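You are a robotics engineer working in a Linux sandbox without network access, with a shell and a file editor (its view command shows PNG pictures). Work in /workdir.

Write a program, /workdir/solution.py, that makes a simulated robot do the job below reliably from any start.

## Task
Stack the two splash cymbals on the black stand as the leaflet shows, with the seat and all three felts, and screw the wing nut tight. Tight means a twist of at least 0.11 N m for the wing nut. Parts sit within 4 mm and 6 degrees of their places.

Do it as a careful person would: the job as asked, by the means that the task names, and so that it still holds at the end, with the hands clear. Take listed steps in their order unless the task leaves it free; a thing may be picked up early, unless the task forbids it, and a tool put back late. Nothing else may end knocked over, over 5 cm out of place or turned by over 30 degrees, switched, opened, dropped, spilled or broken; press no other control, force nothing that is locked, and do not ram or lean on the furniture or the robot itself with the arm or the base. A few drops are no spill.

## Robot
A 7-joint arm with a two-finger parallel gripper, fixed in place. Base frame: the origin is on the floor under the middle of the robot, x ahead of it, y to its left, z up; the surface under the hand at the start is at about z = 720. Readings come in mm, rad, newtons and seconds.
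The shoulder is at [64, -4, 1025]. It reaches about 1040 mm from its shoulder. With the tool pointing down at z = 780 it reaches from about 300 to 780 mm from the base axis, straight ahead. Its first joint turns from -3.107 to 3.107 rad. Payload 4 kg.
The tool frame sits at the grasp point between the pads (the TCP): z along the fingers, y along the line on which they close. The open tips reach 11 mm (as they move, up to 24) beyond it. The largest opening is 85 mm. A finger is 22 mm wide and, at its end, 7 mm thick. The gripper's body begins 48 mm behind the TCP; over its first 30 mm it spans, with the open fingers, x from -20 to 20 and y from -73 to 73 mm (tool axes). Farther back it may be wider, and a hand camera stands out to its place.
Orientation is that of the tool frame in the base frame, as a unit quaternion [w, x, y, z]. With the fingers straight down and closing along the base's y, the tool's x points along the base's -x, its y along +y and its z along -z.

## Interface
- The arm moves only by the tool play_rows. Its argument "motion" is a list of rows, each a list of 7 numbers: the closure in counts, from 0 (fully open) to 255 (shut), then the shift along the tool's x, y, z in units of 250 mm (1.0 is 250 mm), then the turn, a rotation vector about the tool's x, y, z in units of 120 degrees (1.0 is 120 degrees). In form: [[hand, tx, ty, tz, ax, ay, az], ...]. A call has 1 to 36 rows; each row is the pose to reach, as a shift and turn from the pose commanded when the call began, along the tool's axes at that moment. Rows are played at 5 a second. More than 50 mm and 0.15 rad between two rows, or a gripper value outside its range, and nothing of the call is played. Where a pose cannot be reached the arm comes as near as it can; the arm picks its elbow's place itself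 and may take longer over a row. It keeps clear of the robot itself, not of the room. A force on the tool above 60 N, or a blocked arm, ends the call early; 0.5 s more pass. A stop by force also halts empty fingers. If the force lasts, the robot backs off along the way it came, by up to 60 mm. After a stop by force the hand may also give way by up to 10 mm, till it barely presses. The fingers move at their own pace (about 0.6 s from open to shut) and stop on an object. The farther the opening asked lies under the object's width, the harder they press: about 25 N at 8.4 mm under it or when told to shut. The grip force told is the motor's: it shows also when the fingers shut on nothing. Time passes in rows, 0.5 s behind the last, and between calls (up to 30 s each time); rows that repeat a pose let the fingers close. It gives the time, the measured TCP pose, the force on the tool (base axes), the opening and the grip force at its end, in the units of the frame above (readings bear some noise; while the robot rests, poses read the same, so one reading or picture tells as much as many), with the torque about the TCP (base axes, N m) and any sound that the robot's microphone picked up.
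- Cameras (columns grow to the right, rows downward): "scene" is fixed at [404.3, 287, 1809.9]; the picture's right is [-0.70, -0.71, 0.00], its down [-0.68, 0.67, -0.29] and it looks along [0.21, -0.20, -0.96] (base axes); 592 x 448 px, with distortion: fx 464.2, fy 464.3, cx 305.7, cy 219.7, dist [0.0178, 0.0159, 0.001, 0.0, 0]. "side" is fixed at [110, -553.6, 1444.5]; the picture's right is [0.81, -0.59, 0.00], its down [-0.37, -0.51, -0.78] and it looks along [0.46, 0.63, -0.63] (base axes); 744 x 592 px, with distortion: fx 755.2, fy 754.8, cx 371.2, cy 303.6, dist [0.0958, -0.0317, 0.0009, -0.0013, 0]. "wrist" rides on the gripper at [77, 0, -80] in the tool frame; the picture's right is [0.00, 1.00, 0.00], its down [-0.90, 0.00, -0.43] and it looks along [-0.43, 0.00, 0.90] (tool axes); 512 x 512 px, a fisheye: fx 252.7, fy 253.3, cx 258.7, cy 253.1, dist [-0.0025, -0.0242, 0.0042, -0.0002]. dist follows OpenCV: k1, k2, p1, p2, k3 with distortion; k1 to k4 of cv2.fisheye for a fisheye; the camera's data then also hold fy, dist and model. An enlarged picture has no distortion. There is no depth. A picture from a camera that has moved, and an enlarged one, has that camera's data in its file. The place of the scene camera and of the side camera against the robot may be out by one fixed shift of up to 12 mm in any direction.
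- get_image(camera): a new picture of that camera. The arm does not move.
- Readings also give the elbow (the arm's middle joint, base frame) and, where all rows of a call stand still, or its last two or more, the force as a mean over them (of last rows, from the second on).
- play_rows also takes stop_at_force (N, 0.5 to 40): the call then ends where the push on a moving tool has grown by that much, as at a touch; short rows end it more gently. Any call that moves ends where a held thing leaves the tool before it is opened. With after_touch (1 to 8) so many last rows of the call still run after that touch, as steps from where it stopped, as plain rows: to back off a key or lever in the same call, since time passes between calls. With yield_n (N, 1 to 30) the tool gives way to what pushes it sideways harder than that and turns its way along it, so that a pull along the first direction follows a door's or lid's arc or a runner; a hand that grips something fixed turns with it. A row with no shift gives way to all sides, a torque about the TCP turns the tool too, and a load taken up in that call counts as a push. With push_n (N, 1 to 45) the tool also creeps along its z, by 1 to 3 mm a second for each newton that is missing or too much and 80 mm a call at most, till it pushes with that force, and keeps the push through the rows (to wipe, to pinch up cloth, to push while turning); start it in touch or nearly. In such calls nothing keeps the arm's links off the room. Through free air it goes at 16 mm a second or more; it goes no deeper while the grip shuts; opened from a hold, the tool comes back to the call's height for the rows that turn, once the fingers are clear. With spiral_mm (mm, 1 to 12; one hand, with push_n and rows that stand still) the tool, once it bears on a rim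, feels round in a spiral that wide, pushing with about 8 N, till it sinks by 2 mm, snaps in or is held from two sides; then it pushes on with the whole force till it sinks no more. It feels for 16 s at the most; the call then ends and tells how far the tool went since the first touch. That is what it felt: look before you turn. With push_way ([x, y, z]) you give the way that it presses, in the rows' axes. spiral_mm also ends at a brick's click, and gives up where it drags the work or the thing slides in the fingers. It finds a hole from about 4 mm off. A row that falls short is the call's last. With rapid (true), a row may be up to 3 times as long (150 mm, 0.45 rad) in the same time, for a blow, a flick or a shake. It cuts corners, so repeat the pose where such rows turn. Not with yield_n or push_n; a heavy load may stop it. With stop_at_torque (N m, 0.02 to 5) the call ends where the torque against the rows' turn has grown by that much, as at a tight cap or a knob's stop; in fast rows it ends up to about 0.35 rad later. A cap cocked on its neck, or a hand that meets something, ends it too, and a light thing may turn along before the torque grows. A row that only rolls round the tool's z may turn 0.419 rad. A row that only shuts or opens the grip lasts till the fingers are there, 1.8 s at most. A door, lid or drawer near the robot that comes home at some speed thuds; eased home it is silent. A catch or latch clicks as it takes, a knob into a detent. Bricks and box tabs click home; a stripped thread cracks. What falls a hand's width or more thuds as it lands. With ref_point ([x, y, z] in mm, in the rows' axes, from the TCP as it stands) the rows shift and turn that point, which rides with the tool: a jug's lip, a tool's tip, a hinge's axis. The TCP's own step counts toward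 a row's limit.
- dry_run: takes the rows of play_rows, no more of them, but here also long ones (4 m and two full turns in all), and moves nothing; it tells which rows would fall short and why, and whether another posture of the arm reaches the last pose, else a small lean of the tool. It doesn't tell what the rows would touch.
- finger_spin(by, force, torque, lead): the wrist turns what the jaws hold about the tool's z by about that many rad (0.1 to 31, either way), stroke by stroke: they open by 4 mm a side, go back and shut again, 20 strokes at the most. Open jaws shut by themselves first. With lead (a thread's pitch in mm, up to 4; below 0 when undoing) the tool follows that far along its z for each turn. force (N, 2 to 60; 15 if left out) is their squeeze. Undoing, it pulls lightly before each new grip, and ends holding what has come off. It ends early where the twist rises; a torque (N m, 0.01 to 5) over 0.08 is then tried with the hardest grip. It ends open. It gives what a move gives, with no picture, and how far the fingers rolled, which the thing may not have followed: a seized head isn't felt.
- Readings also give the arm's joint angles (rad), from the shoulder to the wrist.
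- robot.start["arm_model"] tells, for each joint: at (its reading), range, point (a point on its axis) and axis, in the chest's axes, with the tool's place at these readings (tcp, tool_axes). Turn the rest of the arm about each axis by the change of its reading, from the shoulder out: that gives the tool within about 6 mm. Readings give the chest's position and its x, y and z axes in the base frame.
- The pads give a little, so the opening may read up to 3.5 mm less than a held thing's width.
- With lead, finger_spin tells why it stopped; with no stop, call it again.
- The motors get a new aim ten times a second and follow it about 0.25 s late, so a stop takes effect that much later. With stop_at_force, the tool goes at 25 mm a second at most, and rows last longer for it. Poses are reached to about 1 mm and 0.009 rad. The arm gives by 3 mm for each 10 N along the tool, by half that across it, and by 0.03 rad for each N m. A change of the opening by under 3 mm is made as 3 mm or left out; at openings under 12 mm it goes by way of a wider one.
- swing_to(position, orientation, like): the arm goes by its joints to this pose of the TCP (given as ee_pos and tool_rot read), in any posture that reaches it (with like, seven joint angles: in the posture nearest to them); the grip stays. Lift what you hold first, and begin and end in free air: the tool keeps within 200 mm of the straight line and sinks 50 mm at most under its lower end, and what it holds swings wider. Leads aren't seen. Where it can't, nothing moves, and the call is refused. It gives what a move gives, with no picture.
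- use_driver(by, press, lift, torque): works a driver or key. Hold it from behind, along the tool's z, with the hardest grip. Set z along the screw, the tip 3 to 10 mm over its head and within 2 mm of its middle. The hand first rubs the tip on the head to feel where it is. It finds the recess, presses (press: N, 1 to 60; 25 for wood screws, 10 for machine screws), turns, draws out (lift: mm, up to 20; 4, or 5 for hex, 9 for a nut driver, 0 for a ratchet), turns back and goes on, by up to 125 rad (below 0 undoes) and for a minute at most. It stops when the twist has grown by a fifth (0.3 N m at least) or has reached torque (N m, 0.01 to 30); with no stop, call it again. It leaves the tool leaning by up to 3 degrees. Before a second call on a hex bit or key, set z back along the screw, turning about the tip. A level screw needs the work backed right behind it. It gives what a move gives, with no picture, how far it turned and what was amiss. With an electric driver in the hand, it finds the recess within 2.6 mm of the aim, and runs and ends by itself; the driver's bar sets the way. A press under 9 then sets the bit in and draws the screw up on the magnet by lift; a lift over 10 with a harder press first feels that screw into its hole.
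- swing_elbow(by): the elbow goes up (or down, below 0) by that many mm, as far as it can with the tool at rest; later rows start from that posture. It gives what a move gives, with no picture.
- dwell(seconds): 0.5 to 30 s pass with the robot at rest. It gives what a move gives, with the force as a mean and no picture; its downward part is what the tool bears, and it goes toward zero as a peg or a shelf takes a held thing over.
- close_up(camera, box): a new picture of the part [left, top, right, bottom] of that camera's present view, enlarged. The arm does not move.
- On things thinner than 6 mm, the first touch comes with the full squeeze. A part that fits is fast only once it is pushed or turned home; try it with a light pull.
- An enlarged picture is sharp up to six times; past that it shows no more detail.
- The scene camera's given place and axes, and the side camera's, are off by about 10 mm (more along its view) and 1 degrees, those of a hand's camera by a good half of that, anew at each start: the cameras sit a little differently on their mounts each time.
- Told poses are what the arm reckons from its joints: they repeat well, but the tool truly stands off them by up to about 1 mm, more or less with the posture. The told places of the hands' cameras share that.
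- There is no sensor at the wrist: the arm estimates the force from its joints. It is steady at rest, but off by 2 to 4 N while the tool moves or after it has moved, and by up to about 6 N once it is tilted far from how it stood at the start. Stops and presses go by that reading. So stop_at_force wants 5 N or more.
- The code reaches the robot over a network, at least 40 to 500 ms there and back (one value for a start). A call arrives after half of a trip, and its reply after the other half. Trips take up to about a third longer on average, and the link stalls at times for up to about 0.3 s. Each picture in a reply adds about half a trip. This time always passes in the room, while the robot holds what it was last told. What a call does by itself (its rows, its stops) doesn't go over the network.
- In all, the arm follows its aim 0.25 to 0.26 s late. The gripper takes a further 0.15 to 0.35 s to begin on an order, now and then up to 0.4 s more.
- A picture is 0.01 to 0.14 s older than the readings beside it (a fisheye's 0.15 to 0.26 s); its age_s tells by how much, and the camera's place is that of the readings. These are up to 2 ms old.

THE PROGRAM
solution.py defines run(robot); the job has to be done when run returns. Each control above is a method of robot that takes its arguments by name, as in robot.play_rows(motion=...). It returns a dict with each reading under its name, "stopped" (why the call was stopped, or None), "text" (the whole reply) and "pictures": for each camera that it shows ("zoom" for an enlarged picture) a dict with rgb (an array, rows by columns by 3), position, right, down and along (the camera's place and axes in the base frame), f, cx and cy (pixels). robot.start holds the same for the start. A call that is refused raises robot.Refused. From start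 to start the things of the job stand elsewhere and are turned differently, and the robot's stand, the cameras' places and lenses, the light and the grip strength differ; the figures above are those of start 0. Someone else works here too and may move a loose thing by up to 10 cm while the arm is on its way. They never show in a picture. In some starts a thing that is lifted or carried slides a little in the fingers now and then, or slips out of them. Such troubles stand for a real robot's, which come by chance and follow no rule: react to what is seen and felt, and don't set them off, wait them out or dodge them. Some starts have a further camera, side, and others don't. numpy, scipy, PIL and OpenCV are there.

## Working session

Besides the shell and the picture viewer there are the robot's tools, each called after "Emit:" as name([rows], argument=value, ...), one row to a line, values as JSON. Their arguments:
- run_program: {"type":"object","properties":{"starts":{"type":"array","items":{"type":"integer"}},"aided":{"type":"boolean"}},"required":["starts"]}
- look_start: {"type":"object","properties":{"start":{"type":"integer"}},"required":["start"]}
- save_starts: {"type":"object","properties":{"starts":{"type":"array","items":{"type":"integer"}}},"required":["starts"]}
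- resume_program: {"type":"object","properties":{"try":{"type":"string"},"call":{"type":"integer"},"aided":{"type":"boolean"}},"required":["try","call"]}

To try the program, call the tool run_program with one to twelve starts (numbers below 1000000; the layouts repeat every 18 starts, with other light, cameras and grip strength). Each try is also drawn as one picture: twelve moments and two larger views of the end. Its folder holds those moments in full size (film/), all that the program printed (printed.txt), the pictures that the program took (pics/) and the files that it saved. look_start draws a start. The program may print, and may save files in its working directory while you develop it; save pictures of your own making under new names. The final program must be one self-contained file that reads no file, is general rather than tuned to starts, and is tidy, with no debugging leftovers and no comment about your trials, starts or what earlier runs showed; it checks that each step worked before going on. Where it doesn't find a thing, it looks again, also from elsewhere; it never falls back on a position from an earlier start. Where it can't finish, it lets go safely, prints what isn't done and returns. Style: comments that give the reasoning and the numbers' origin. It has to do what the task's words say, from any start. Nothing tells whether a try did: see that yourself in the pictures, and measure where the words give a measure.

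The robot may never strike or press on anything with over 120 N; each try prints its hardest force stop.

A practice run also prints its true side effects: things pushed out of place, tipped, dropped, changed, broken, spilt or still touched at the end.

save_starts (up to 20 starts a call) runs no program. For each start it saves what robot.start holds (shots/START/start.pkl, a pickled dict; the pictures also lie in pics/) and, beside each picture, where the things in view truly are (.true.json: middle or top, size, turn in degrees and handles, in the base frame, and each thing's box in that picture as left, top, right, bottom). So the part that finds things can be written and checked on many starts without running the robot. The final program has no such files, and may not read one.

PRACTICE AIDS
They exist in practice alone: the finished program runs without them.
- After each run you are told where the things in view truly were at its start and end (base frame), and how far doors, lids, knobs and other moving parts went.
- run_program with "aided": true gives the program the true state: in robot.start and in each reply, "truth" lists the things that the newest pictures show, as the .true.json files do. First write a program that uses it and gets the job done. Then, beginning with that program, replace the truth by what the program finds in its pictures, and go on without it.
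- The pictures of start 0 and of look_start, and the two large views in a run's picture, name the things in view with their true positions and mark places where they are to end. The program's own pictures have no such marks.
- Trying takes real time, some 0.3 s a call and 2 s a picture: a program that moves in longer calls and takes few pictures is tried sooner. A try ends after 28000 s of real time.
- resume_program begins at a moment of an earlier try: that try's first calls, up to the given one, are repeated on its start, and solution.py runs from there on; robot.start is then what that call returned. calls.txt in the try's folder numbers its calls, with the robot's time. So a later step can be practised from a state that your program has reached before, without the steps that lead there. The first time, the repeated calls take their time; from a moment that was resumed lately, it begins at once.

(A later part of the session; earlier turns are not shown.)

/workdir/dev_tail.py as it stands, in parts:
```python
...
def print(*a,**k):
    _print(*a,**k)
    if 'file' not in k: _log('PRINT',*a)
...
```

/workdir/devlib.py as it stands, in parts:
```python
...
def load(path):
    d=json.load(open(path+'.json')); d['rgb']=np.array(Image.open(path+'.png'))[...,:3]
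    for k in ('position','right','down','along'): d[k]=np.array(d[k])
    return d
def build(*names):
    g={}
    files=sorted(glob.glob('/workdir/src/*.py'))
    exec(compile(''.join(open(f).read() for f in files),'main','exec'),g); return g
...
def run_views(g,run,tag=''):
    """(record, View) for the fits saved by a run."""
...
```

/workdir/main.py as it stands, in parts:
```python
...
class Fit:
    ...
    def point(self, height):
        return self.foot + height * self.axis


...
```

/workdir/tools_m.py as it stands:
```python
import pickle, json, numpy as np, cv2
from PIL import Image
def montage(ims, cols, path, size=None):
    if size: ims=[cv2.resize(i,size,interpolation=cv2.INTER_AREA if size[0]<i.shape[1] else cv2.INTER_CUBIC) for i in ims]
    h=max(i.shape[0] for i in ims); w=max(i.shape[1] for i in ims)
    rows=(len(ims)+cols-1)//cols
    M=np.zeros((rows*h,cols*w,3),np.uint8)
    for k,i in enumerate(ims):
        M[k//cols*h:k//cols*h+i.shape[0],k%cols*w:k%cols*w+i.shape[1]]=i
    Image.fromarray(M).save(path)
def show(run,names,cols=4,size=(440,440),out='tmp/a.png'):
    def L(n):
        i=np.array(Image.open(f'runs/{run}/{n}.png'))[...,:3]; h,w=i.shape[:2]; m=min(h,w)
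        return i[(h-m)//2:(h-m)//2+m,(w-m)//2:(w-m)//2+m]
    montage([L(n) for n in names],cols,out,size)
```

```bash
cd /workdir && sed -n '/def add/,$p' src/g_job.py; d=$(ls -d runs/*_start112 | tail -1); echo $d; grep -E "GRIP|TRUE cymbal seat|PRINT|FALLEN|STOP|pick|put_down" $d/log.txt | cut -c1-220 | head -70
```

```text
    def add(self, part):
        """Put the next part on the stack.  After a slip or a miss it is sought and taken again."""
        for attempt in range(15):
            try:
                if attempt:
                    self.withdraw()
                self.overlook()
                if self.bench.stand_seen and not self.bench.stack and gap(self.bench.stand, SHOULDER) > FARTHEST:
                    self.slide_stand(FARTHEST - 10)
                # A step that was cut short may still have left the part in its place.
                if not (attempt and part in self.bench.touched and part in self.lacking() and self.is_on(part)):
                    self.survey()
                    if part is LARGE:
                        self.gather()
                    if part in CYMBALS:
                        self.lay_cymbal(self.lift_cymbal(part))
                    else:
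                        self.take(part)
                        self.thread(part)
                    if not self.is_on(part):
                        raise Trouble("it is not in its place")
                if part is NUT:
                    self.screw_down()
                self.bench.stack.append(part)
                return
            except (Trouble, self.arm.robot.Refused) as trouble:
                print(f"With the {part.name}: {trouble}.  Looking again.")
        raise Trouble(f"the {part.name} could not be put on")


def run(robot):
    job = Job(robot)
    try:
        job.prepare()
        for part in ORDER:
            job.add(part)
        print("The stack is complete and the wing nut is tight.")
    except (Trouble, robot.Refused) as trouble:
        left = ", ".join(part.name for part in ORDER[len(job.bench.stack):])
        print(f"Stopped: {trouble}.  Not in place: {left}.  The wing nut is not tight.")
    with suppress(Trouble, robot.Refused):
        job.withdraw()
        job.travel(OVERLOOK)
runs/033_start112
   0.0       TRUE cymbal seat [621.0, 68.0, 733.0] tilt 109 yaw -147.0 [703.0, 764.0]
  95.2    FALLEN f022 identify<find_grey_parts<update [622.1  77.2 737.4] dir -108 tilt 109 sup 0.88
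  95.2    BENCH [682.   -5.9 720. ] [('wing', [687.0, 142.0], 154.0), ('large', [715.0, 257.0], 0.0), ('small', [588.0, -207.0], 0.0), ('felt', [543.0, 9.0], 0.0), ('felt', [572.0, 208.0], 0.0), ('felt', [848.0, -39.0], 
  95.2    GRIP seat [625.6  88.  741.3] (15, 8, array([ 0. ,  0.9,  0. ,  1.5, -0.4,  0.8, -1.5]))
  95.2    GRIP seat [625.6  88.  741.3] (15, 8, array([ 0. ,  0.9,  0. ,  1.5, -0.4,  0.8, -1.5]))
 105.1 #28 move<pick<take 5  p [621.2, 66.9, 810.8] F [1.6, -0.7, 0.9] Tz -0.02 w 56.0 0.1 q3/7 -0.002 -1.501 
 105.1 #29 close_up wrist [193, 189, 310, 280] close<sight<pick
 105.1    FIND f023 identify<sight<pick seat [628.4  70.4 720. ] d [ 6.3 -6.8  0. ] tilt 0.0 sup 0.30
 105.1    FALLEN f024 identify<sight<pick [622.4  78.8 737.4] dir -107 tilt 111 sup 0.87
 107.2 #30 move<pick<take 2  p [622.9, 73.8, 789.4] F [2.3, -0.1, -0.2] Tz 0.08 w 56.0 0.1 q3/7 -0.005 -1.496 
 109.3 #31 feel<pick<take 7 {'stop_at_force': 8} p [623.9, 82.1, 757.7] F [0.9, 0.6, -0.4] Tz 0.03 w 56.0 0.0 q3/7 -0.012 -1.485 
 109.3 #32 close_up wrist [183, 229, 316, 320] close<sight<pick
 109.3    FIND f025 identify<sight<pick seat [616.3  70.7 720. ] d [-6.1 -8.1  0. ] tilt 0.0 sup 0.30
 109.3    FALLEN f026 identify<sight<pick [621.9  78.3 737.4] dir -108 tilt 111 sup 0.87
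 113.4 #33 pick<take<add 9  p [624.1, 81.8, 758.5] F [0.9, 0.5, -0.3] Tz 0.03 w 39.5 26.5 q3/7 -0.012 -1.485 
 113.4       TRUE cymbal seat [620.0, 68.0, 733.0] tilt 109 yaw -147.0 [702.0, 764.0]
 114.9 #34 move<pick<take 4  p [622.3, 70.3, 803.9] F [0.9, 0.9, 0.1] Tz 0.05 w 39.5 26.2 q3/7 0.005 -1.496 
 114.9       TRUE cymbal seat [618.0, 56.0, 779.0] tilt 109 yaw -147.0 [748.0, 810.0]
 118.5 #35 move<put_down<take 14  p [493.0, 132.2, 758.2] F [0.1, -1.4, 1.7] Tz -0.04 w 39.5 26.4 q3/7 0.628 -2.218 
 118.5       TRUE cymbal seat [506.0, 107.0, 765.0] tilt 35 yaw 137.0 [733.0, 798.0]
 119.8 #36 feel<put_down<take 3 {'stop_at_force': 6.0} p [493.1, 132.2, 743.7] F [0.8, -2.7, 3.1] Tz 0.1 w 39.5 26.0 q3/7 0.621 -2.232 
 119.8       TRUE cymbal seat [506.0, 107.0, 751.0] tilt 35 yaw 137.0 [718.0, 784.0]
 121.6 #37 grip<let_go<put_down 3  p [493.1, 132.2, 743.7] F [0.5, -2.5, 2.2] Tz 0.1 w 56.0 0.0 q3/7 0.621 -2.231 
 121.6       TRUE cymbal seat [502.0, 120.0, 743.0] tilt 0 yaw 130.0 [720.0, 766.0]
 123.5 #38 move<rise<put_down 6  p [492.4, 131.6, 936.4] F [0.3, -4.1, 1.0] Tz 0.08 w 56.0 0.0 q3/7 0.717 -2.018 
 131.9    FALLEN f029 identify<find_grey_parts<update [497.6 119.1 737.4] dir 71 tilt 131 sup 0.58
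 131.9    GRIP seat [499.3 118.6 720. ] (0, 57, array([ 0.3,  0.7,  0. ,  1.8, -0. ,  0.6,  0.1]))
 138.4 #45 move<pick<take 4  p [499.6, 117.4, 819.2] F [1.2, 1.1, 0.3] Tz 0.0 w 30.0 0.1 q3/7 -0.005 0.082 
 138.4 #46 close_up wrist [195, 194, 304, 293] close<sight<pick
 138.4    FIND f030 identify<sight<pick seat [500.4 118.8 720. ] d [1.1 0.2 0. ] tilt 0.0 sup 0.92
 139.8 #47 move<pick<take 2  p [500.4, 118.2, 795.9] F [1.8, 1.0, 0.8] Tz 0.08 w 30.0 0.0 q3/7 -0.003 0.08 
 141.9 #48 feel<pick<take 7 {'stop_at_force': 8} p [500.6, 118.4, 763.6] F [1.1, 0.5, 1.4] Tz -0.01 w 30.0 0.0 q3/7 -0.003 0.079 
 141.9 #49 close_up wrist [188, 232, 309, 334] close<sight<pick
 141.9    FIND f031 identify<sight<pick seat [500.4 118.5 720. ] d [-0.  -0.3  0. ] tilt 0.0 sup 0.87
 143.9 #50 grip<pick<take 3  p [500.6, 118.4, 763.8] F [0.9, 0.5, 1.8] Tz -0.01 w 11.5 26.9 q3/7 -0.003 0.079 
 143.9       TRUE cymbal seat [502.0, 119.0, 743.0] tilt 0 yaw 131.0 [720.0, 766.0]
 146.2 #51 move<pick<take 8  p [500.0, 118.4, 936.8] F [0.1, -0.3, -1.1] Tz -0.03 w 11.5 26.8 q3/7 -0.012 0.079 
 146.2       TRUE cymbal seat [502.0, 119.0, 904.0] tilt 0 yaw 132.0 [881.0, 928.0]
 149.0       TRUE cymbal seat [674.0, -7.0, 932.0] tilt 0 yaw 113.0 [909.0, 955.0]
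 149.0       TRUE cymbal seat [674.0, -6.0, 932.0] tilt 0 yaw 113.0 [909.0, 955.0]
 150.9       TRUE cymbal seat [674.0, -8.0, 894.0] tilt 2 yaw 112.0 [870.0, 918.0]
 152.1 #55 feel<thread<add 15 {'stop_at_force': 6.0} p [671.5, -6.9, 925.9] F [0.3, -0.1, -0.4] Tz -0.02 w 11.5 26.6 q3/7 0.031 0.005 STOP stopped in row 2: the force on the tool changed by as much as was asked; the comm
 152.1       TRUE cymbal seat [673.0, -7.0, 894.0] tilt 2 yaw 112.0 [870.0, 918.0]
 162.1 #56 thread<add<_run 2 {'push_n': 8, 'spiral_mm': 4} p [675.1, -8.2, 912.4] F [2.9, 0.2, 1.9] Tz -0.02 w 11.5 26.7 q3/7 0.012 0.037 STOP stopped in row 2: it sank and bears again, or is held from two sides; the com
 162.1       TRUE cymbal seat [678.0, -8.0, 882.0] tilt 8 yaw 114.0 [855.0, 908.0]
 163.2       TRUE cymbal seat [679.0, -8.0, 915.0] tilt 8 yaw 114.0 [888.0, 941.0]
 164.4       TRUE cymbal seat [663.0, -9.0, 934.0] tilt 8 yaw 114.0 [908.0, 961.0]
 164.4       TRUE cymbal seat [663.0, -8.0, 934.0] tilt 8 yaw 114.0 [908.0, 961.0]
 166.3       TRUE cymbal seat [676.0, -7.0, 893.0] tilt 8 yaw 114.0 [867.0, 920.0]
 167.5 #61 feel<thread<add 15 {'stop_at_force': 6.0} p [672.6, -5.5, 923.1] F [0.7, 0.7, -1.2] Tz -0.05 w 11.5 26.9 q3/7 0.037 -0.005 STOP stopped in row 2: the force on the tool changed by as much as was asked; the comm
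 167.5       TRUE cymbal seat [676.0, -7.0, 893.0] tilt 10 yaw 114.0 [865.0, 920.0]
 176.2 #62 thread<add<_run 2 {'push_n': 8, 'spiral_mm': 4} p [677.1, -4.6, 909.0] F [0.9, 0.9, 1.8] Tz 0.04 w 11.5 26.9 q3/7 0.035 0.012 STOP stopped in row 2: it sank and bears again, or is held from two sides; the comm
 176.2       TRUE cymbal seat [680.0, -6.0, 878.0] tilt 6 yaw 115.0 [853.0, 904.0]
 177.7 #63 feel<thread<add 12 {'stop_at_force': 6.0} p [677.5, -5.6, 903.5] F [0.7, -0.2, 2.3] Tz 0.0 w 11.5 26.9 q3/7 0.033 0.012 STOP stopped in row 4: the force on the tool changed by as much as was asked; the command
 177.7       TRUE cymbal seat [680.0, -7.0, 873.0] tilt 4 yaw 115.0 [848.0, 898.0]
 179.0       TRUE cymbal seat [679.0, -6.0, 915.0] tilt 5 yaw 115.0 [890.0, 940.0]
 180.1       TRUE cymbal seat [664.0, -7.0, 935.0] tilt 4 yaw 113.0 [910.0, 960.0]
 182.0       TRUE cymbal seat [677.0, -6.0, 894.0] tilt 4 yaw 113.0 [870.0, 919.0]
 184.0 #68 feel<thread<add 15 {'stop_at_force': 6.0} p [676.3, -6.1, 907.1] F [5.4, -0.2, -0.3] Tz 0.06 w 11.5 26.5 q3/7 0.026 0.007 STOP stopped in row 6: the force on the tool changed by as much as was asked; the comma
 184.0       TRUE cymbal seat [679.0, -7.0, 877.0] tilt 5 yaw 113.0 [851.0, 902.0]
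 191.6 #69 thread<add<_run 2 {'push_n': 8, 'spiral_mm': 4} p [679.8, -7.7, 858.5] F [1.3, 0.1, 1.3] Tz -0.03 w 11.5 26.8 q3/7 0.019 0.021 STOP stopped in row 2: it sank and bears again, or is held from two sides; the com
 191.6       TRUE cymbal seat [680.0, -8.0, 828.0] tilt 0 yaw 113.0 [805.0, 851.0]
 192.9 #70 feel<thread<add 2 {'stop_at_force': 6.0} p [679.8, -7.6, 858.5] F [0.9, 0.1, 1.7] Tz -0.03 w 11.5 26.8 q3/7 0.019 0.021 STOP stopped in row 2: the force on the tool changed by as much as was asked; the command
```

```bash
cd /workdir && d=runs/033_start112; grep -nE "line_up|MOUNT|find_rod" $d/log.txt | cut -c1-200 | head -40; ls $d | head -80 | tr '\n' ' '
```

```text
110: 149.0 #53 close_up wrist [188, 181, 306, 364] close<line_up<thread
112: 149.0    FIND f032 find_rod<line_up<thread stand [679.9  -7.7 720. ] d [-2.2 -1.8  0. ] tilt 0.0 sup 0.66
113: 149.0    FIND f033 find_rod<line_up<thread stand [678.4  -7.6 720. ] d [-1.4  0.1  0. ] tilt 0.0 sup 0.71
114: 149.0    FIND f034 find_rod<line_up<thread tip [679.   -7.7 871. ] d [ 0.6 -0.1  0. ] tilt 0.0 sup 0.99
115: 149.0    FIND f035 <genexpr><line_up<thread seat [680.5  -5.7 920.5] d [ 8.5  1.  -0. ] tilt 2.5 sup 0.54
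116: 149.0    FIND f036 <genexpr><line_up<thread seat [678.1  -6.7 923.6] d [ 6.1 -0.   0.1] tilt 1.5 sup 0.40
117: 149.0    FIND f037 <genexpr><line_up<thread seat [678.9  -6.2 917.5] d [ 6.9  0.4 -0. ] tilt 1.1 sup 0.52
118: 149.0    FIND f038 <genexpr><line_up<thread seat [676.6  -7.6 926.4] d [ 4.6 -0.9 -0.1] tilt 1.1 sup 0.34
119: 149.0    FIND f039 <genexpr><line_up<thread seat [678.   -7.2 914.3] d [ 6.  -0.5 -0.2] tilt 1.4 sup 0.49
120: 149.0    FIND f040 <genexpr><line_up<thread seat [681.   -7.7 929.5] d [ 8.9 -1.   0. ] tilt 0.7 sup 0.35
131: 164.4 #58 move<travel<line_up 2  p [659.9, -7.4, 965.2] F [1.5, -1.3, 0.9] Tz -0.04 w 11.5 26.4 q3/7 0.037 0.0 
133: 164.4 #59 close_up wrist [186, 173, 309, 354] close<line_up<thread
135: 164.4    FIND f041 find_rod<line_up<thread stand [680.1  -8.1 720. ] d [ 1.2 -0.4  0. ] tilt 0.0 sup 0.70
136: 164.4    FIND f042 find_rod<line_up<thread stand [678.7  -8.6 720. ] d [-1.4 -0.4  0. ] tilt 0.0 sup 0.76
137: 164.4    FIND f043 find_rod<line_up<thread tip [679.5  -7.9 871. ] d [0.8 0.7 0. ] tilt 0.0 sup 0.99
138: 164.4    FIND f044 <genexpr><line_up<thread seat [667.2  -9.3 921.1] d [-1.4 -1.1 -0.3] tilt 1.1 sup 0.53
139: 164.4    FIND f045 <genexpr><line_up<thread seat [668.6  -9.  924.4] d [-0.1 -0.7 -0.1] tilt 1.4 sup 0.50
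140: 164.4    FIND f046 <genexpr><line_up<thread seat [666.4  -8.9 918.4] d [-2.2 -0.6 -0.1] tilt 3.1 sup 0.53
141: 164.4    FIND f047 <genexpr><line_up<thread seat [671.4  -6.6 927.3] d [ 2.8  1.7 -0.2] tilt 1.7 sup 0.45
142: 164.4    FIND f048 <genexpr><line_up<thread seat [664.9  -9.4 915.1] d [-3.7 -1.1 -0.3] tilt 1.0 sup 0.55
143: 164.4    FIND f049 <genexpr><line_up<thread seat [675.7  -6.3 930.4] d [ 7.1  2.  -0. ] tilt 1.3 sup 0.42
155: 180.1 #65 move<travel<line_up 2  p [661.9, -5.7, 965.3] F [-0.1, -1.3, -0.9] Tz -0.09 w 11.5 26.8 q3/7 0.031 0.002 
157: 180.1 #66 close_up wrist [188, 175, 310, 355] close<line_up<thread
158: 180.1    FIND f050 find_rod<line_up<thread stand [679.6  -7.8 720. ] d [0.1 0.1 0. ] tilt 0.0 sup 0.71
159: 180.1    FIND f051 find_rod<line_up<thread stand [678.3  -7.8 720. ] d [-1.3 -0.   0. ] tilt 0.0 sup 0.80
160: 180.1    FIND f052 find_rod<line_up<thread tip [679.   -7.9 871. ] d [ 0.6 -0.   0. ] tilt 0.0 sup 0.99
161: 180.1    FIND f053 <genexpr><line_up<thread seat [668.1  -6.2 921. ] d [-1.1  0.7 -0.2] tilt 0.4 sup 0.52
162: 180.1    FIND f054 <genexpr><line_up<thread seat [672.4  -6.2 924.2] d [ 3.2  0.8 -0. ] tilt 2.4 sup 0.57
163: 180.1    FIND f055 <genexpr><line_up<thread seat [665.8  -7.8 918.2] d [-3.3 -0.8 -0. ] tilt 1.9 sup 0.61
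164: 180.1    FIND f056 <genexpr><line_up<thread seat [673.6  -5.5 927.1] d [ 4.5  1.4 -0.1] tilt 2.0 sup 0.51
165: 180.1    FIND f057 <genexpr><line_up<thread seat [664.6  -7.7 915.2] d [-4.6 -0.8  0. ] tilt 2.7 sup 0.60
166: 180.1    FIND f058 <genexpr><line_up<thread seat [674.9  -5.  930. ] d [ 5.8  2.  -0.2] tilt 2.3 sup 0.46
178: 195.9    FIND f059 find_rod<is_on<add seat [678.5  -8.4 805. ] d [-0.4 -0.5  0. ] tilt 0.0 sup 0.64
179: 195.9    FIND f060 find_rod<is_on<add seat [678.8  -8.6 805. ] d [ 0.3 -0.2  0. ] tilt 0.5 sup 0.64
180: 195.9    FIND f061 find_rod<is_on<add tip [679.   -8.1 871. ] d [0.2 0.5 0. ] tilt 0.0 sup 0.80
183: 200.6 MOUNT {'wrist': array([  6.3,  -0.1, -11. ,  -0. ,  -0. ,   0. ]), 'scene': array([0., 0., 0., 0., 0., 0.])}
calls.txt data.pkl f001_look_at_stand_stand.jpg f002_identify_seat.jpg f003_identify_nut.jpg f004_identify_seat.jpg f005_identify_seat.jpg f006_identify_seat.jpg f007_identify_seat.jpg f008_identify_seat.jpg f009_identify_seat.jpg f010_look_at_stand_stand.jpg f011_identify_seat.jpg f012_identify_nut.jpg f013_identify_seat.jpg f014_identify_seat.jpg f015_identify_seat.jpg f016_identify_seat.jpg f017_identify_seat.jpg f018_identify_seat.jpg f019_identify_seat.jpg f020_look_at_stand_stand.jpg f021_identify_seat.jpg f022_fallen.jpg f023_identify_seat.jpg f024_fallen.jpg f025_identify_seat.jpg f026_fallen.jpg f027_look_at_stand_stand.jpg f028_identify_seat.jpg f029_fallen.jpg f030_identify_seat.jpg f031_identify_seat.jpg f032_find_rod_stand.jpg f033_find_rod_stand.jpg f034_find_rod_tip.jpg f035__seat.jpg f036__seat.jpg f037__seat.jpg f038__seat.jpg f039__seat.jpg f040__seat.jpg f041_find_rod_stand.jpg f042_find_rod_stand.jpg f043_find_rod_tip.jpg f044__seat.jpg f045__seat.jpg f046__seat.jpg f047__seat.jpg f048__seat.jpg f049__seat.jpg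 f050_find_rod_stand.jpg f051_find_rod_stand.jpg f052_find_rod_tip.jpg f053__seat.jpg f054__seat.jpg f055__seat.jpg f056__seat.jpg f057__seat.jpg f058__seat.jpg f059_find_rod_seat.jpg f060_find_rod_seat.jpg f061_find_rod_tip.jpg film film.png log.txt map.png pics printed.txt solution.py 
```

```bash
cd /workdir && python3 - <<'E'
import pickle,numpy as np
from PIL import Image
d='runs/033_start112/'
D,m=pickle.load(open(d+'data.pkl','rb')); np.set_printoptions(precision=4,suppress=True); print(m)
ims=[Image.open(d+f) for f in ('f035__seat.jpg','f039__seat.jpg','f044__seat.jpg','f055__seat.jpg')]
print([i.size for i in ims])
W=sum(i.size[0] for i in ims);H=max(i.size[1] for i in ims)
o=Image.new('RGB',(W,H));x=0
for i in ims:o.paste(i,(x,0));x+=i.size[0]
o.save('tmp/v.png')
E
grep -h MOUNT runs/0[0-3]*/log.txt | cut -c1-80 | tail -40; cat src/d_calib.py; cat src/c_rings.py | sed -n 1,150p
```

```text
{'wrist': array([  6.2568,  -0.0621, -11.0278,  -0.0084,  -0.0001,   0.0034]), 'scene': array([0., 0., 0., 0., 0., 0.])}
[(512, 512), (512, 512), (512, 512), (512, 512)]
1314.3 MOUNT {'wrist': array([ 9.3,  2.9, -6.1,  0. ,  0. , -0. ]), 'scene': arr
1998.5 MOUNT {'wrist': array([ 2. ,  4.2, -5.3, -0. ,  0. ,  0. ]), 'scene': arr
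1081.9 MOUNT {'wrist': array([ -1.9,  -2.4, -30.4,   0. ,   0. ,  -0. ]), 'scene
1516.5 MOUNT {'wrist': array([ 9.4, -0.3, -9.3,  0. ,  0. ,  0. ]), 'scene': arr
2787.1 MOUNT {'wrist': array([ 4.2, -1.7, -5.9, -0. , -0. , -0. ]), 'scene': arr
3788.3 MOUNT {'wrist': array([  1.8,   2.7, -13.7,  -0. ,  -0. ,   0. ]), 'scene
1333.1 MOUNT {'wrist': array([ -2.3,   2.6, -11.1,  -0. ,   0. ,  -0. ]), 'scene
2777.2 MOUNT {'wrist': array([ 1.2, -0.3, 14.7, -0. , -0. ,  0. ]), 'scene': arr
1096.3 MOUNT {'wrist': array([ 9.1,  3.2, -6.4,  0. ,  0. ,  0. ]), 'scene': arr
 609.5 MOUNT {'wrist': array([-0.9, -4.4,  1.3, -0. , -0. , -0. ]), 'scene': arr
 638.3 MOUNT {'wrist': array([ -3.2, -10.9,  -7.9,   0. ,   0. ,   0. ]), 'scene
 785.2 MOUNT {'wrist': array([ 8.9, -1.4, -6.1,  0. ,  0. , -0. ]), 'scene': arr
 849.6 MOUNT {'wrist': array([ 3.5,  4. , -8.2, -0. , -0. , -0. ]), 'scene': arr
 714.7 MOUNT {'wrist': array([ 2.1, -5.4,  5. ,  0. , -0. , -0. ]), 'scene': arr
 659.5 MOUNT {'wrist': array([ 2.7,  5.1,  7.8, -0. ,  0. , -0. ]), 'scene': arr
 733.4 MOUNT {'wrist': array([ 2.2,  0.8,  0.3, -0. , -0. , -0. ]), 'scene': arr
 652.3 MOUNT {'wrist': array([ 1.7, -4.6, 10.8, -0. , -0. , -0. ]), 'scene': arr
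 534.2 MOUNT {'wrist': array([ 2.8,  1.9,  4.6,  0. ,  0. , -0. ]), 'scene': arr
 633.5 MOUNT {'wrist': array([-2.6, -0.9, -2.8, -0. , -0. ,  0. ]), 'scene': arr
 723.4 MOUNT {'wrist': array([ 2.4, -3. , -1.6, -0. ,  0. ,  0. ]), 'scene': arr
 629.4 MOUNT {'wrist': array([ -3.4,  -0.1, -14.9,  -0. ,  -0. ,  -0. ]), 'scene
 493.0 MOUNT {'wrist': array([ 1.8,  4.9, -5.7, -0. ,  0. ,  0. ]), 'scene': arr
 419.6 MOUNT {'wrist': array([ -1.7,  -2.3, -30.2,   0. ,  -0. ,  -0. ]), 'scene
 687.2 MOUNT {'wrist': array([ 9.5, -0.6, -8.6,  0. ,  0. ,  0. ]), 'scene': arr
 435.3 MOUNT {'wrist': array([ 3.9, -2. , -6.5, -0. , -0. , -0. ]), 'scene': arr
 444.0 MOUNT {'wrist': array([-3.8, -1.7,  3.4, -0. , -0. ,  0. ]), 'scene': arr
 470.6 MOUNT {'wrist': array([ 2.9,  2.1,  4.9,  0. ,  0. , -0. ]), 'scene': arr
 397.1 MOUNT {'wrist': array([ 1.9,  4.7, -6.8, -0. ,  0. , -0. ]), 'scene': arr
 481.7 MOUNT {'wrist': array([ 9.6, -0.4, -8.9,  0. ,  0. ,  0. ]), 'scene': arr
 422.1 MOUNT {'wrist': array([-3.3, -1.3,  1.2, -0. , -0. ,  0. ]), 'scene': arr
  92.2 MOUNT {'wrist': array([-3.6, -1.4,  1.7, -0. , -0. , -0. ]), 'scene': arr
 370.5 MOUNT {'wrist': array([  1.7,   1.7, -12.7,  -0. ,  -0. ,  -0. ]), 'scene
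 476.9 MOUNT {'wrist': array([ 0.5, -0.2, 14.8, -0. , -0. ,  0. ]), 'scene': arr
 195.5 MOUNT {'wrist': array([ 3.7, -2.6, -5.9, -0. , -0. , -0. ]), 'scene': arr
 644.1 MOUNT {'wrist': array([-2.9, -1.3,  0.8, -0. , -0. , -0. ]), 'scene': arr
 232.9 MOUNT {'wrist': array([-3.6, -1.6,  2.1, -0. , -0. , -0. ]), 'scene': arr
 243.9 MOUNT {'wrist': array([  1.7,   2.2, -13.5,  -0. ,   0. ,  -0. ]), 'scene
 559.9 MOUNT {'wrist': array([ 1.1, -0.3, 14.3, -0. , -0. ,  0. ]), 'scene': arr
   0.0 MOUNT {'wrist': array([0., 0., 0., 0., 0., 0.]), 'scene': array([0., 0., 
 200.6 MOUNT {'wrist': array([  6.3,  -0.1, -11. ,  -0. ,  -0. ,   0. ]), 'scene

# ---------------------------------------------------------------- the table and the hand camera

WORK = (np.array([640.0, 0.0, TABLE]), (440, 560))     # middle and half size of what the arm reaches


def bare_table(colours, inside, step):
    """Where a plan view shows nothing but the table: smooth, and about as green as most of it."""
    shade = tone(blur(colours, 1.0))
    rough = np.sqrt(sum((np.gradient(shade, axis=k) ** 2).sum(-1) for k in (0, 1))) / step
    green = shade[..., 1] - shade[..., 0]
    smooth = inside & (rough < 0.02)
    usual = np.median(green[smooth & (green > np.percentile(green[smooth], 40))])
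    return smooth & (green > usual - 0.11)


def table_matches(first, second, step=1.5, size=32, slack=8):
    """Pairs of table points at which two views show the same patch of the marbling."""
    points = grid(WORK[0], (360, 400), step)
    grain, clean = [], []
    for view in (first, second):
        colours, inside = view.plan(points)
        bare = cv2.erode(bare_table(colours, inside, step).astype(np.uint8), disc(6 / step))
        light = np.log(colours.sum(-1) + 30)
        weight = bare.astype(np.float32)
        smooth = [blur(light * weight, s) / (blur(weight, s) + 1e-6) for s in (1.0, 4.0)]
        grain.append((smooth[0] - smooth[1]) * weight)
        clean.append(weight)
    pairs = []
    for i in range(slack, points.shape[0] - size - slack, size // 2):
        for j in range(slack, points.shape[1] - size - slack, size // 2):
            patch = np.s_[i:i + size, j:j + size]
            if min(clean[0][patch].mean(), clean[1][patch].mean()) < 0.9:
                continue
            around = grain[1][i - slack:i + size + slack, j - slack:j + size + slack]
            match = cv2.matchTemplate(around, grain[0][patch], cv2.TM_CCOEFF_NORMED)
            a, b = np.unravel_index(match.argmax(), match.shape)
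            if match[a, b] < 0.55 or not (0 < a < 2 * slack and 0 < b < 2 * slack):
                continue
            slope = np.array([match[a + 1, b] - match[a - 1, b], match[a, b + 1] - match[a, b - 1]]) / 2
            mixed = (match[a + 1, b + 1] - match[a + 1, b - 1] - match[a - 1, b + 1] + match[a - 1, b - 1]) / 4
            curve = np.array([[match[a + 1, b] + match[a - 1, b] - 2 * match[a, b], mixed],
                              [mixed, match[a, b + 1] + match[a, b - 1] - 2 * match[a, b]]])
            if np.linalg.eigvalsh(curve)[1] > -0.02:
                continue
            shift = np.array([a, b]) - slack - np.linalg.solve(curve, slope)
            here = points[patch].mean((0, 1))
            pairs.append([here, here + step * np.array([*shift, 0])])
    return np.reshape(pairs, (-1, 2, 3))


def calibrate(pictures):
    """The hand camera's mount: the one with which all pictures put the marbling in the same place."""
    mount = np.zeros(6)
    spread = np.r_[[6.0] * 3, np.radians([0.7] * 3)]       # what the task says it may be off by
    for slack in (12, 4):
        views = [View(p, mount) for p in pictures]
        seen = []
        for i, j in zip(*np.triu_indices(len(views), 1)):
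            pairs = table_matches(views[i], views[j], slack=slack)
            seen.append([(k, (pairs[:, n] - views[k].position) @ views[k].axes) for n, k in enumerate((i, j))])

        def misfit(guess):
            moved = [View(p, guess) for p in pictures]
            apart = []
            for both in seen:
                ends = []
                for k, rays in both:
                    rays = rays @ moved[k].axes.T
                    ends.append(rays[:, :2] * (TABLE - moved[k].position[2]) / rays[:, 2:] + moved[k].position[:2])
                apart.append((ends[0] - ends[1]).ravel())
            return np.concatenate([*apart, 0.3 * guess / spread])

        for scale in (3.0, 0.5):
            mount = least_squares(misfit, mount, x_scale=spread, loss="cauchy", f_scale=scale).x
    return mount

# ---------------------------------------------------------------- fitting circular edges

def tone(colours):
    """Compressed colours, so that edges in shade count as much as lit ones."""
    return np.log(colours + 30.0)


def edge_directions(colours, step=1.0):
    """Per pixel (cos, sin) of twice the edge's angle, fading out for faint edges.  A step is the
    size of the finest detail that counts, in pixels."""
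    image = blur(tone(colours), 0.8 * step)
    gx = cv2.Sobel(image, cv2.CV_32F, 0, 1, scale=step / 8)
    gy = cv2.Sobel(image, cv2.CV_32F, 1, 0, scale=step / 8)
    xx, yy, xy = (gx * gx).sum(-1), (gy * gy).sum(-1), (gx * gy).sum(-1)
    total = xx + yy + 0.05 ** 2          # 5 % per step lies well above the grain
    return (xx - yy) / total, 2 * xy / total


def ring_scores(view, rings, centre, half, step, axis=UP):
    """For each place of a grid square to a part's axis, how well the part there explains the picture."""
    whole = [(r, h) for r, h, seen in rings if seen == WHOLE and r > 2.5 * step]
    total = 0.0
    for radius, height in whole:
        pad = int(radius / step) + 3
        points = grid(centre + height * axis, np.add(half, pad * step), step, axis)
        colours, inside = view.plan(points)
        x, y = np.mgrid[-pad:pad + 1, -pad:pad + 1]
        band = np.exp(-(np.hypot(x, y) - radius / step) ** 2)
        twice = 2 * np.arctan2(y, x)
        for field, wave in zip(edge_directions(colours), (np.cos(twice), np.sin(twice))):
            kernel = (band * wave / band.sum()).astype(np.float32)
            total = total + cv2.filter2D(field * inside, -1, kernel)[pad:-pad, pad:-pad]
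    return total / len(whole), grid(centre, half, step, axis)


def peaks(scores, points, count, apart):
    """The best places of a score map, at least so far apart, with their scores."""
    scores = scores.copy()
    for _ in range(count):
        best = np.unravel_index(np.argmax(scores), scores.shape)
        yield points[best], float(scores[best])
        scores[np.linalg.norm(points - points[best], axis=-1) < apart] = -np.inf


class Fit:
    """Where a part is: the middle of its foot, its axis, and the share of its edges seen there.
    That support is 0.6 to 0.95 for a part in plain view, and up to 0.35 where there is none."""

    def __init__(self, foot, axis=UP, support=0.0):
        self.foot, self.axis, self.support = np.array(foot, float), np.array(axis, float), support

    @property
    def tilt(self):
        return float(np.degrees(np.arccos(np.clip(self.axis[2], -1, 1))))

    def point(self, height):
        return self.foot + height * self.axis


def ring_points(fit, radius, height, count=72):
    """Points round a ring of a part, and the outward directions there."""
    first = unit(np.cross(np.eye(3)[np.abs(fit.axis).argmin()], fit.axis))
    turn = np.linspace(0, 2 * np.pi, count, endpoint=False)[:, None]
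    spokes = np.cos(turn) * first + np.sin(turn) * np.cross(fit.axis, first)
    return fit.point(height) + radius * spokes, spokes


def ring_offsets(view, ring, fit, reach):
    """Look across one ring for its edge.  Per point: how it moves with the part's pose, how far
    off the edge is (both in mm across the line of sight), how clear it is, and a pixel's size."""
    radius, height, seen = ring
    points, spokes = ring_points(fit, radius, height, 72 if radius < 30 else 144)
    facing = (spokes * unit(view.position - points)).sum(1)
    pixels = view.project(points)
    keep = view.holds(pixels, 4) & ((seen == WHOLE) | (facing > 0.05))
    if keep.sum() < 3:
        return None
    points, spokes, pixels = points[keep], spokes[keep], pixels[keep]
    shifts = np.stack([view.project(points + e) - pixels for e in np.eye(3)], -1)
    along = unit(np.einsum("nij,nj->ni", shifts, np.cross(fit.axis, spokes)))
    normal = along[:, ::-1] * (1, -1)
    pixel = np.sqrt(2 / (shifts ** 2).sum((1, 2)))

    reach = max(reach, 2.0 * pixel.mean())
    step = max(0.6 * pixel.mean(), reach / 16)
    offsets = np.arange(-reach - 2 * step, reach + 2.5 * step, step)
    lines = pixels[:, None] + offsets[None, :, None] * (normal / pixel[:, None])[:, None]
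    profile = cv2.GaussianBlur(tone(sample(view.colours, lines)), (5, 1), 1.0)
    slope = np.linalg.norm(np.gradient(profile, axis=1), axis=-1)
    crest = np.zeros_like(slope, bool)
    crest[:, 1:-1] = (slope[:, 1:-1] >= slope[:, :-2]) & (slope[:, 1:-1] > slope[:, 2:])
    # Of several edges on a line, a clear one near the expected place is the right one.
    merit = crest * np.sqrt(slope) * np.exp(-0.5 * (offsets / (0.6 * reach)) ** 2)
    rows, best = np.arange(len(points)), np.clip(merit.argmax(1), 1, len(offsets) - 2)
    before, top, after = (slope[rows, best + k] for k in (-1, 0, 1))
    found = offsets[best] + step * np.clip(
        0.5 * (before - after) / np.minimum(before - 2 * top + after, -1e-9), -1, 1)
    clear = crest[rows, best] * top ** 2 / (top ** 2 + 0.03 ** 2)       # the grain gives slopes of about 0.015

    moves = np.einsum("ni,nij->nj", normal, shifts) * pixel[:, None]
    lever = np.cross(points - fit.foot, moves)
    return np.column_stack([moves, lever[:, 1], -lever[:, 0]]), found, clear, pixel


def fit_rings(views, rings, start, reach=2.0, sideways=50.0, height=0.01, tilt=0.01):
    """Refine a part's pose; sideways, height and tilt say how far it may be off the start's."""
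    fit = Fit(start.foot, start.axis)
    prior = 1 / np.array([sideways, sideways, height, np.radians(tilt), np.radians(tilt)])
    for width in (reach, reach, reach / 2, reach / 2, 0.7, 0.7):
        parts = [ring_offsets(view, ring, fit, width) for view in views for ring in rings]
        parts = [p for p in parts if p]
        if not parts:
            return Fit(start.foot, start.axis)
        jacobian, found, clear, pixel = (np.concatenate(p) for p in zip(*parts))
        tolerance = np.maximum(0.3, 0.5 * pixel)
        so_far = np.r_[fit.foot - start.foot, (fit.axis - start.axis)[:2]]
        change = np.zeros(5)
        for scale in (max(width, 1.0) / 0.3, max(width, 1.0) / 0.6, 1.5, 1, 1):
            misfit = (found - jacobian @ change) / tolerance
            weight = clear / (1 + (misfit / scale) ** 2) ** 2 / (4 * tolerance) ** 2
            change = np.linalg.solve(jacobian.T * weight @ jacobian + np.diag(prior ** 2),
                                     jacobian.T * weight @ found - prior ** 2 * so_far)
        support = float(np.mean(clear * (np.abs(misfit) < 1.3)))
        fit = Fit(fit.foot + change[:3], unit(fit.axis + [*change[3:], 0]), support)
    return fit


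def find(view, rings, guess, search, tilt=0.01, height=None):
    """The best fit of a part that stands about as guessed, within a search distance.

    The camera's errors change a part's apparent size by up to 3 %.  So unless the height itself
    is asked for, the distance is left free, and the fit then slid to the guess's height."""
    step = min(2.0, min(radius for radius, _, _ in rings) / 6)
    scores, points = ring_scores(view, rings, guess.foot, search, step, guess.axis)
    freedom = height or 0.03 * np.linalg.norm(view.position - guess.foot)
    fits = [fit_rings([view], rings, Fit(place, guess.axis), max(1.0, 1.5 * step, 0.04 * rings[0][0]),
                      height=freedom, tilt=tilt) for place, _ in peaks(scores, points, 3, 4 * step)]
    best = max(fits, key=lambda fit: fit.support)
    return best if height else Fit(view.slide(best.foot, guess.foot[2]), best.axis, best.support)


def strokes(corners, count=4):
    """Short pieces (n, 2, 3) of the line through some corners."""
    points = np.concatenate([np.linspace(a, b, count + 1) for a, b in zip(corners, corners[1:])])
    pieces = np.stack([points[:-1], points[1:]], 1)
    return pieces[np.ptp(pieces, axis=1).any(1)]


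def edge_field(view, spot, slack):
```

View /workdir/tmp/v.png

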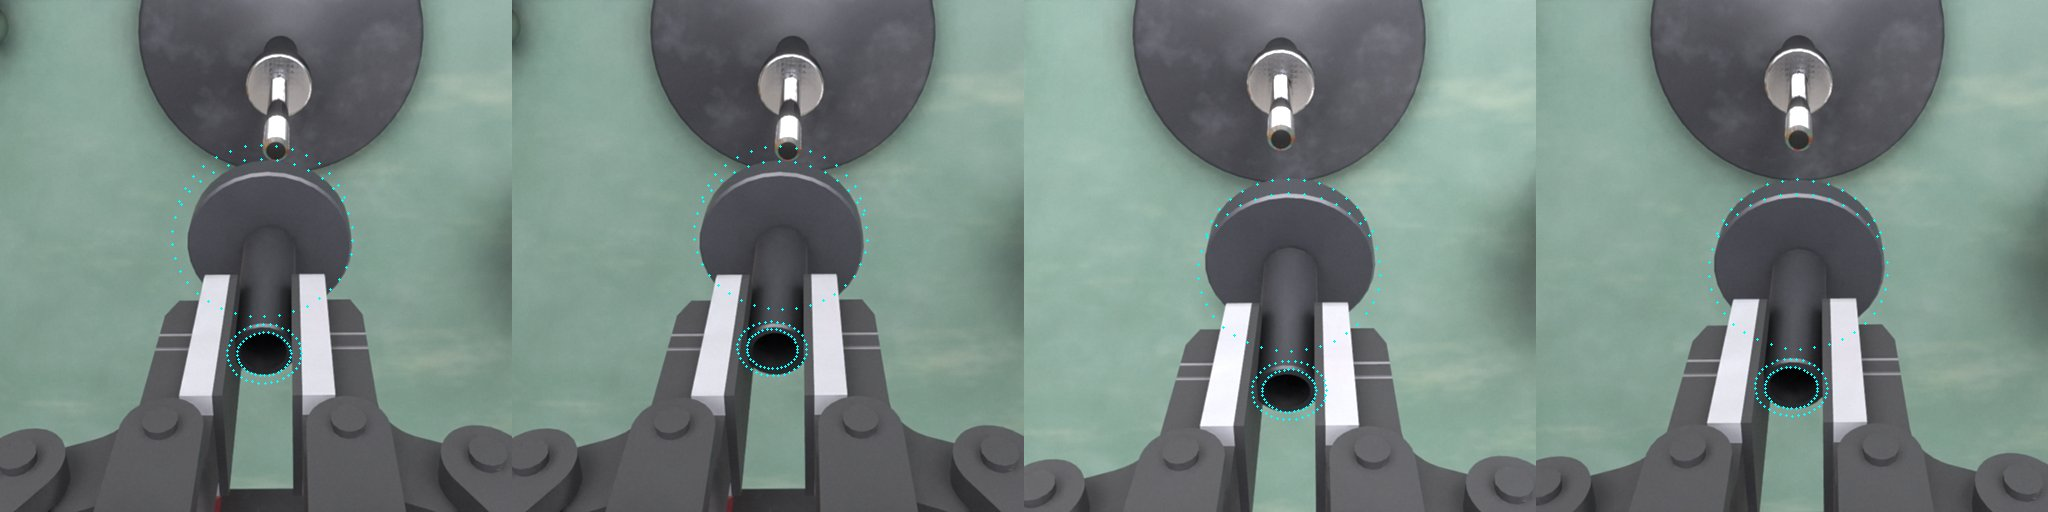

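```bash
cd /workdir && cat devlib.py | head -60; ls runs/033_start112/pics | head -20; ls runs/031_start112/pics | head; cat runs/033_start112/pics/$(ls runs/033_start112/pics | grep json | head -1)
```

```text
import json, pickle, glob, numpy as np, cv2, sys, time
from PIL import Image
from tools_m import montage
np.set_printoptions(precision=2, suppress=True, linewidth=170)
def load(path):
    d=json.load(open(path+'.json')); d['rgb']=np.array(Image.open(path+'.png'))[...,:3]
    for k in ('position','right','down','along'): d[k]=np.array(d[k])
    return d
def build(*names):
    g={}
    files=sorted(glob.glob('/workdir/src/*.py'))
    exec(compile(''.join(open(f).read() for f in files),'main','exec'),g); return g
S13=[20,21,22,23,25,26,29,30,31,32,34,35]
def wrists(s): return [load(f[:-4]) for f in sorted(glob.glob(f'/workdir/runs/013_start{s}/pics/*_wrist.png'))]
def truth13(s): return pickle.load(open(f'/workdir/runs/013_start{s}/truth.pkl','rb'))
def overlay(g,view,items,scale=1,box=None):
    im=cv2.resize(view.colours.astype(np.uint8),None,fx=scale,fy=scale,interpolation=cv2.INTER_CUBIC).copy()
    for rings,fit in items:
        for r,h,seen in rings:
            P,S=g['ring_points'](fit,r,h,48)
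            f=(S*(view.position-P)).sum(1)
            if seen==g['NEAR']: P=P[f>0]
            for u in (view.project(P)+.5)*scale-.5:
                if np.abs(u).max()<1e4: cv2.circle(im,(int(round(u[0])),int(round(u[1]))),1,(0,255,255),-1)
    return im
def run_views(g,run,tag=''):
    """(record, View) for the fits saved by a run."""
    D,M=pickle.load(open(f'/workdir/runs/{run}/data.pkl','rb'))
    J=[(f[:-5],json.load(open(f))) for f in sorted(glob.glob(f'/workdir/runs/{run}/pics/*_zoom.json'))]
    k=0
    for d in D:
        q=d['picture']
        for j in range(k,len(J)):
            p=J[j][1]
            if all(np.allclose(p[a],q[a],atol=t) for a,t in (('along',2e-3),('position',.2),('f',.2),('cx',.2),('cy',.2))): k=j; break
        else: continue
        if d['tag'].startswith(tag):
            v=g['View'](load(J[k][0])); v.position=d['pos']; v.axes=d['axes']; yield d,v
039_wrist.json
039_wrist.png
040_wrist.json
040_wrist.png
041_zoom.json
041_zoom.png
042_zoom.json
042_zoom.png
043_zoom.json
043_zoom.png
044_zoom.json
044_zoom.png
046_zoom.json
046_zoom.png
047_zoom.json
047_zoom.png
048_zoom.json
048_zoom.png
049_zoom.json
049_zoom.png
000_scene.json
000_scene.png
000_side.json
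000_side.png
000_wrist.json
000_wrist.png
003_wrist.json
003_wrist.png
004_zoom.json
004_zoom.png
{"position": [435.2, -0.0, 1164.8], "right": [0.0019, -1.0, 0.001], "down": [-1.0, -0.0019, 0.0074], "along": [-0.0074, -0.001, -1.0], "f": 252.7, "cx": 258.7, "cy": 253.1, "fy": 253.3, "dist": [-0.0025, -0.0242, 0.0042, -0.0002], "model": "fisheye", "age_s": 0.175}
```

```bash
cd /workdir && cat > t18.py <<'E'
from devlib import *
g=build()
def cal(run,skip=0):
    fs=[f for f in sorted(glob.glob(f'runs/{run}/pics/*_wrist.png')) if '000_' not in f][skip:skip+3]
    P=[load(f[:-4]) for f in fs]
    m=g['calibrate'](P)
    V=[g['View'](p,m) for p in P]
    n=[];r=[]
    for i,j in ((0,1),(0,2),(1,2)):
        q=g['table_matches'](V[i],V[j],slack=4); n.append(len(q)); r.append(np.median(np.linalg.norm(q[:,0]-q[:,1],axis=1)) if len(q) else -1)
    print(run,[f[-13:-10] for f in fs],m[:3],np.degrees(m[3:]),n,np.array(r))
for s in range(102,114): cal(f'031_start{s}')
for k in (0,1): cal('033_start112',k)
E
python3 t18.py; grep -E "get_image" runs/033_start112/log.txt | head; ls runs/033_start112/pics/*wrist.png
```

```text
031_start102 ['003', '009', '012'] [-3.2  -0.21  3.09] [-0.03 -0.16 -0.3 ] [158, 117, 126] [0.7  0.65 0.54]
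031_start103 ['003', '009', '012'] [ 1.6  -4.01  3.12] [-0.29 -0.37 -0.76] [198, 173, 144] [0.49 0.53 0.35]
031_start104 ['003', '011', '014'] [ 0.07 -0.41  8.25] [-0.5  -0.03 -0.39] [152, 108, 90] [0.56 0.62 0.45]
031_start105 ['003', '009', '012'] [ -3.05   3.8  -13.3 ] [-0.96  0.34 -0.18] [127, 126, 100] [0.71 0.67 0.5 ]
031_start106 ['003', '009', '012'] [-1.93  5.4  -6.94] [ 0.32  0.68 -0.32] [165, 120, 126] [0.62 0.68 0.47]
031_start107 ['003', '009', '012'] [ 6.08 -3.46 11.95] [ 0.02  0.38 -0.4 ] [109, 81, 87] [0.7  0.78 0.72]
031_start108 ['003', '009', '012'] [-2.81  0.38 -6.44] [0.27 0.   0.08] [179, 125, 123] [0.63 0.59 0.49]
031_start109 ['003', '011', '014'] [-4.24  0.28  9.13] [-0.65  0.09 -0.01] [132, 86, 81] [0.64 0.54 0.39]
031_start110 ['003', '010', '013'] [-7.16  2.52  7.5 ] [ 0.19 -0.24 -0.2 ] [105, 99, 89] [0.77 0.61 0.72]
031_start111 ['003', '009', '012'] [-6.34  0.63  8.79] [-0.14  0.    0.08] [86, 64, 69] [0.88 1.06 0.64]
031_start112 ['003', '009', '012'] [  6.24   0.23 -11.33] [-0.46 -0.06  0.46] [239, 150, 120] [0.67 0.6  0.45]
031_start113 ['003', '009', '012'] [ 0.26 -3.83 -7.08] [0.02 0.41 0.14] [132, 131, 104] [0.51 0.62 0.53]
033_start112 ['039', '040', '052'] [  6.54  -0.61 -10.25] [-0.55  0.01  0.03] [377, 222, 227] [0.45 0.66 0.61]
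033_start112 ['040', '052', '055'] [  6.26  -0.06 -11.03] [-0.48 -0.01  0.19] [226, 143, 121] [0.63 0.51 0.48]
   0.0 #1 get_image wrist  wide<prepare<_run
  73.6 #11 get_image wrist  wide<prepare<_run
  84.4 #13 get_image wrist  wide<prepare<_run
  95.2 #24 get_image wrist  wide<overlook<add
 131.9 #41 get_image wrist  wide<overlook<take
runs/033_start112/pics/039_wrist.png
runs/033_start112/pics/040_wrist.png
runs/033_start112/pics/052_wrist.png
runs/033_start112/pics/055_wrist.png
runs/033_start112/pics/067_wrist.png
runs/033_start112/pics/088_wrist.png
```

```bash
cd /workdir && nproc && cat > t19.py <<'E'
from devlib import *
from multiprocessing import Pool
import os
g=build()
def job(run):
    out=[]
    try: R=list(run_views(g,run,'_'))
    except Exception as e: return []
    last=None
    for d,v in R:
        if d['pic']==last or d['search']!=8 or 'height' not in d['k']: continue
        last=d['pic']
        part=[p for p in (g['SEAT'],g['FELT'],g['NUT']) if p.rings[0]==d['rings'][0]]
        if not part: continue
        part=part[0]; E=g['Fit'](*d['guess'])
        F={s:g['find'](v,part.rings,g['Fit'](E.point(s),E.axis),8,tilt=6.0,height=1.5) for s in (0,3,-3,6,-6,9,-9,-12,-15,-18)}
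        key=lambda f:f.support-0.015*abs(f.foot[2]-E.foot[2])
        old=max([F[s] for s in (0,3,-3,6,-6,9)],key=key); new=max(F.values(),key=key)
        tz=None
        if d['truth']:
            c=[t for t in d['truth'] if part.name.split()[-1] in t['name'] and t['centre'][2]>880]
            if c: tz=c[0]['foot_top_z'][0]-E.foot[2]
        out.append((run,d['n'],part.name,round(old.foot[2]-E.foot[2],1),round(old.support,2),round(new.foot[2]-E.foot[2],1),round(new.support,2),tz,round(max(F[s].support for s in (-9,-12,-15,-18)),2)))
    return out
runs=[r for r in sorted(os.listdir('runs')) if r[:3]>='020' and os.path.exists(f'runs/{r}/data.pkl')]
with Pool(4) as p: A=[x for o in p.map(job,runs) for x in o]
pickle.dump(A,open('tmp/slides.pkl','wb'))
print(len(A))
for a in A:
    if a[3]!=a[5] or a[4]<0.66 or (a[7] is not None and abs(a[7])>4): print(a)
for n in ('seat','felt','wing nut'):
    print(n,np.percentile([a[4] for a in A if a[2]==n],[0,5,25,50,95]),np.percentile([a[8] for a in A if a[2]==n],[50,95,100]))
E
OMP_NUM_THREADS=1 timeout 560 python3 t19.py
```

```text
2
343
('022_start60', 27, 'felt', np.float64(9.3), 0.79, np.float64(9.3), 0.79, np.float64(6.799900294070653), 0.28)
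('022_start61', 26, 'seat', np.float64(5.4), 0.72, np.float64(5.4), 0.72, np.float64(6.299150194175581), 0.54)
('022_start69', 96, 'felt', np.float64(0.1), 0.84, np.float64(0.1), 0.84, np.float64(-4.024638158506491), 0.4)
('023_start70', 96, 'felt', np.float64(-0.0), 0.77, np.float64(-0.0), 0.77, np.float64(-4.050960833048066), 0.37)
('023_start75', 100, 'felt', np.float64(-0.1), 0.85, np.float64(-0.1), 0.85, np.float64(-4.7733348615703335), 0.41)
('024_start70', 84, 'felt', np.float64(6.4), 0.78, np.float64(6.4), 0.78, np.float64(4.805449616562669), 0.28)
('024_start76', 39, 'felt', np.float64(6.8), 0.86, np.float64(6.8), 0.86, np.float64(4.401234574804562), 0.31)
('024_start82', 17, 'seat', np.float64(-1.0), 0.64, np.float64(-1.0), 0.64, np.float64(-0.5005864055407301), 0.57)
('025_start71', 26, 'seat', np.float64(3.4), 0.72, np.float64(3.4), 0.72, np.float64(4.898676659378566), 0.49)
('026_start71', 74, 'felt', np.float64(6.8), 0.8, np.float64(6.8), 0.8, np.float64(4.596542657870259), 0.32)
('026_start76', 54, 'felt', np.float64(-0.3), 0.87, np.float64(-0.3), 0.87, np.float64(-4.092647161212994), 0.41)
('027_start91', 44, 'seat', np.float64(-2.2), 0.7, np.float64(-2.2), 0.7, np.float64(-4.11359020043858), 0.6)
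('027_start94', 53, 'felt', np.float64(-0.0), 0.8, np.float64(-0.0), 0.8, np.float64(-4.9059793856831675), 0.41)
('027_start97', 21, 'seat', np.float64(5.9), 0.7, np.float64(5.9), 0.7, np.float64(9.000284867659957), 0.44)
('030_start71', 54, 'felt', np.float64(6.9), 0.87, np.float64(6.9), 0.87, np.float64(4.896419801017942), 0.31)
('033_start112', 35, 'seat', np.float64(-0.0), 0.54, np.float64(-0.0), 0.54, np.float64(-11.50116044942979), 0.74)
('033_start112', 44, 'seat', np.float64(-0.3), 0.53, np.float64(-0.3), 0.53, np.float64(-13.476806819177227), 0.54)
('033_start112', 53, 'seat', np.float64(-3.0), 0.61, np.float64(-3.0), 0.61, np.float64(-11.216491026569088), 0.69)
seat [0.53 0.69 0.72 0.75 0.79] [0.55 0.64 0.74]
felt [0.72 0.77 0.81 0.83 0.88] [0.42 0.51 0.55]
wing nut [0.89 0.9  0.92 0.94 0.97] [0.71 0.81 0.84]
```

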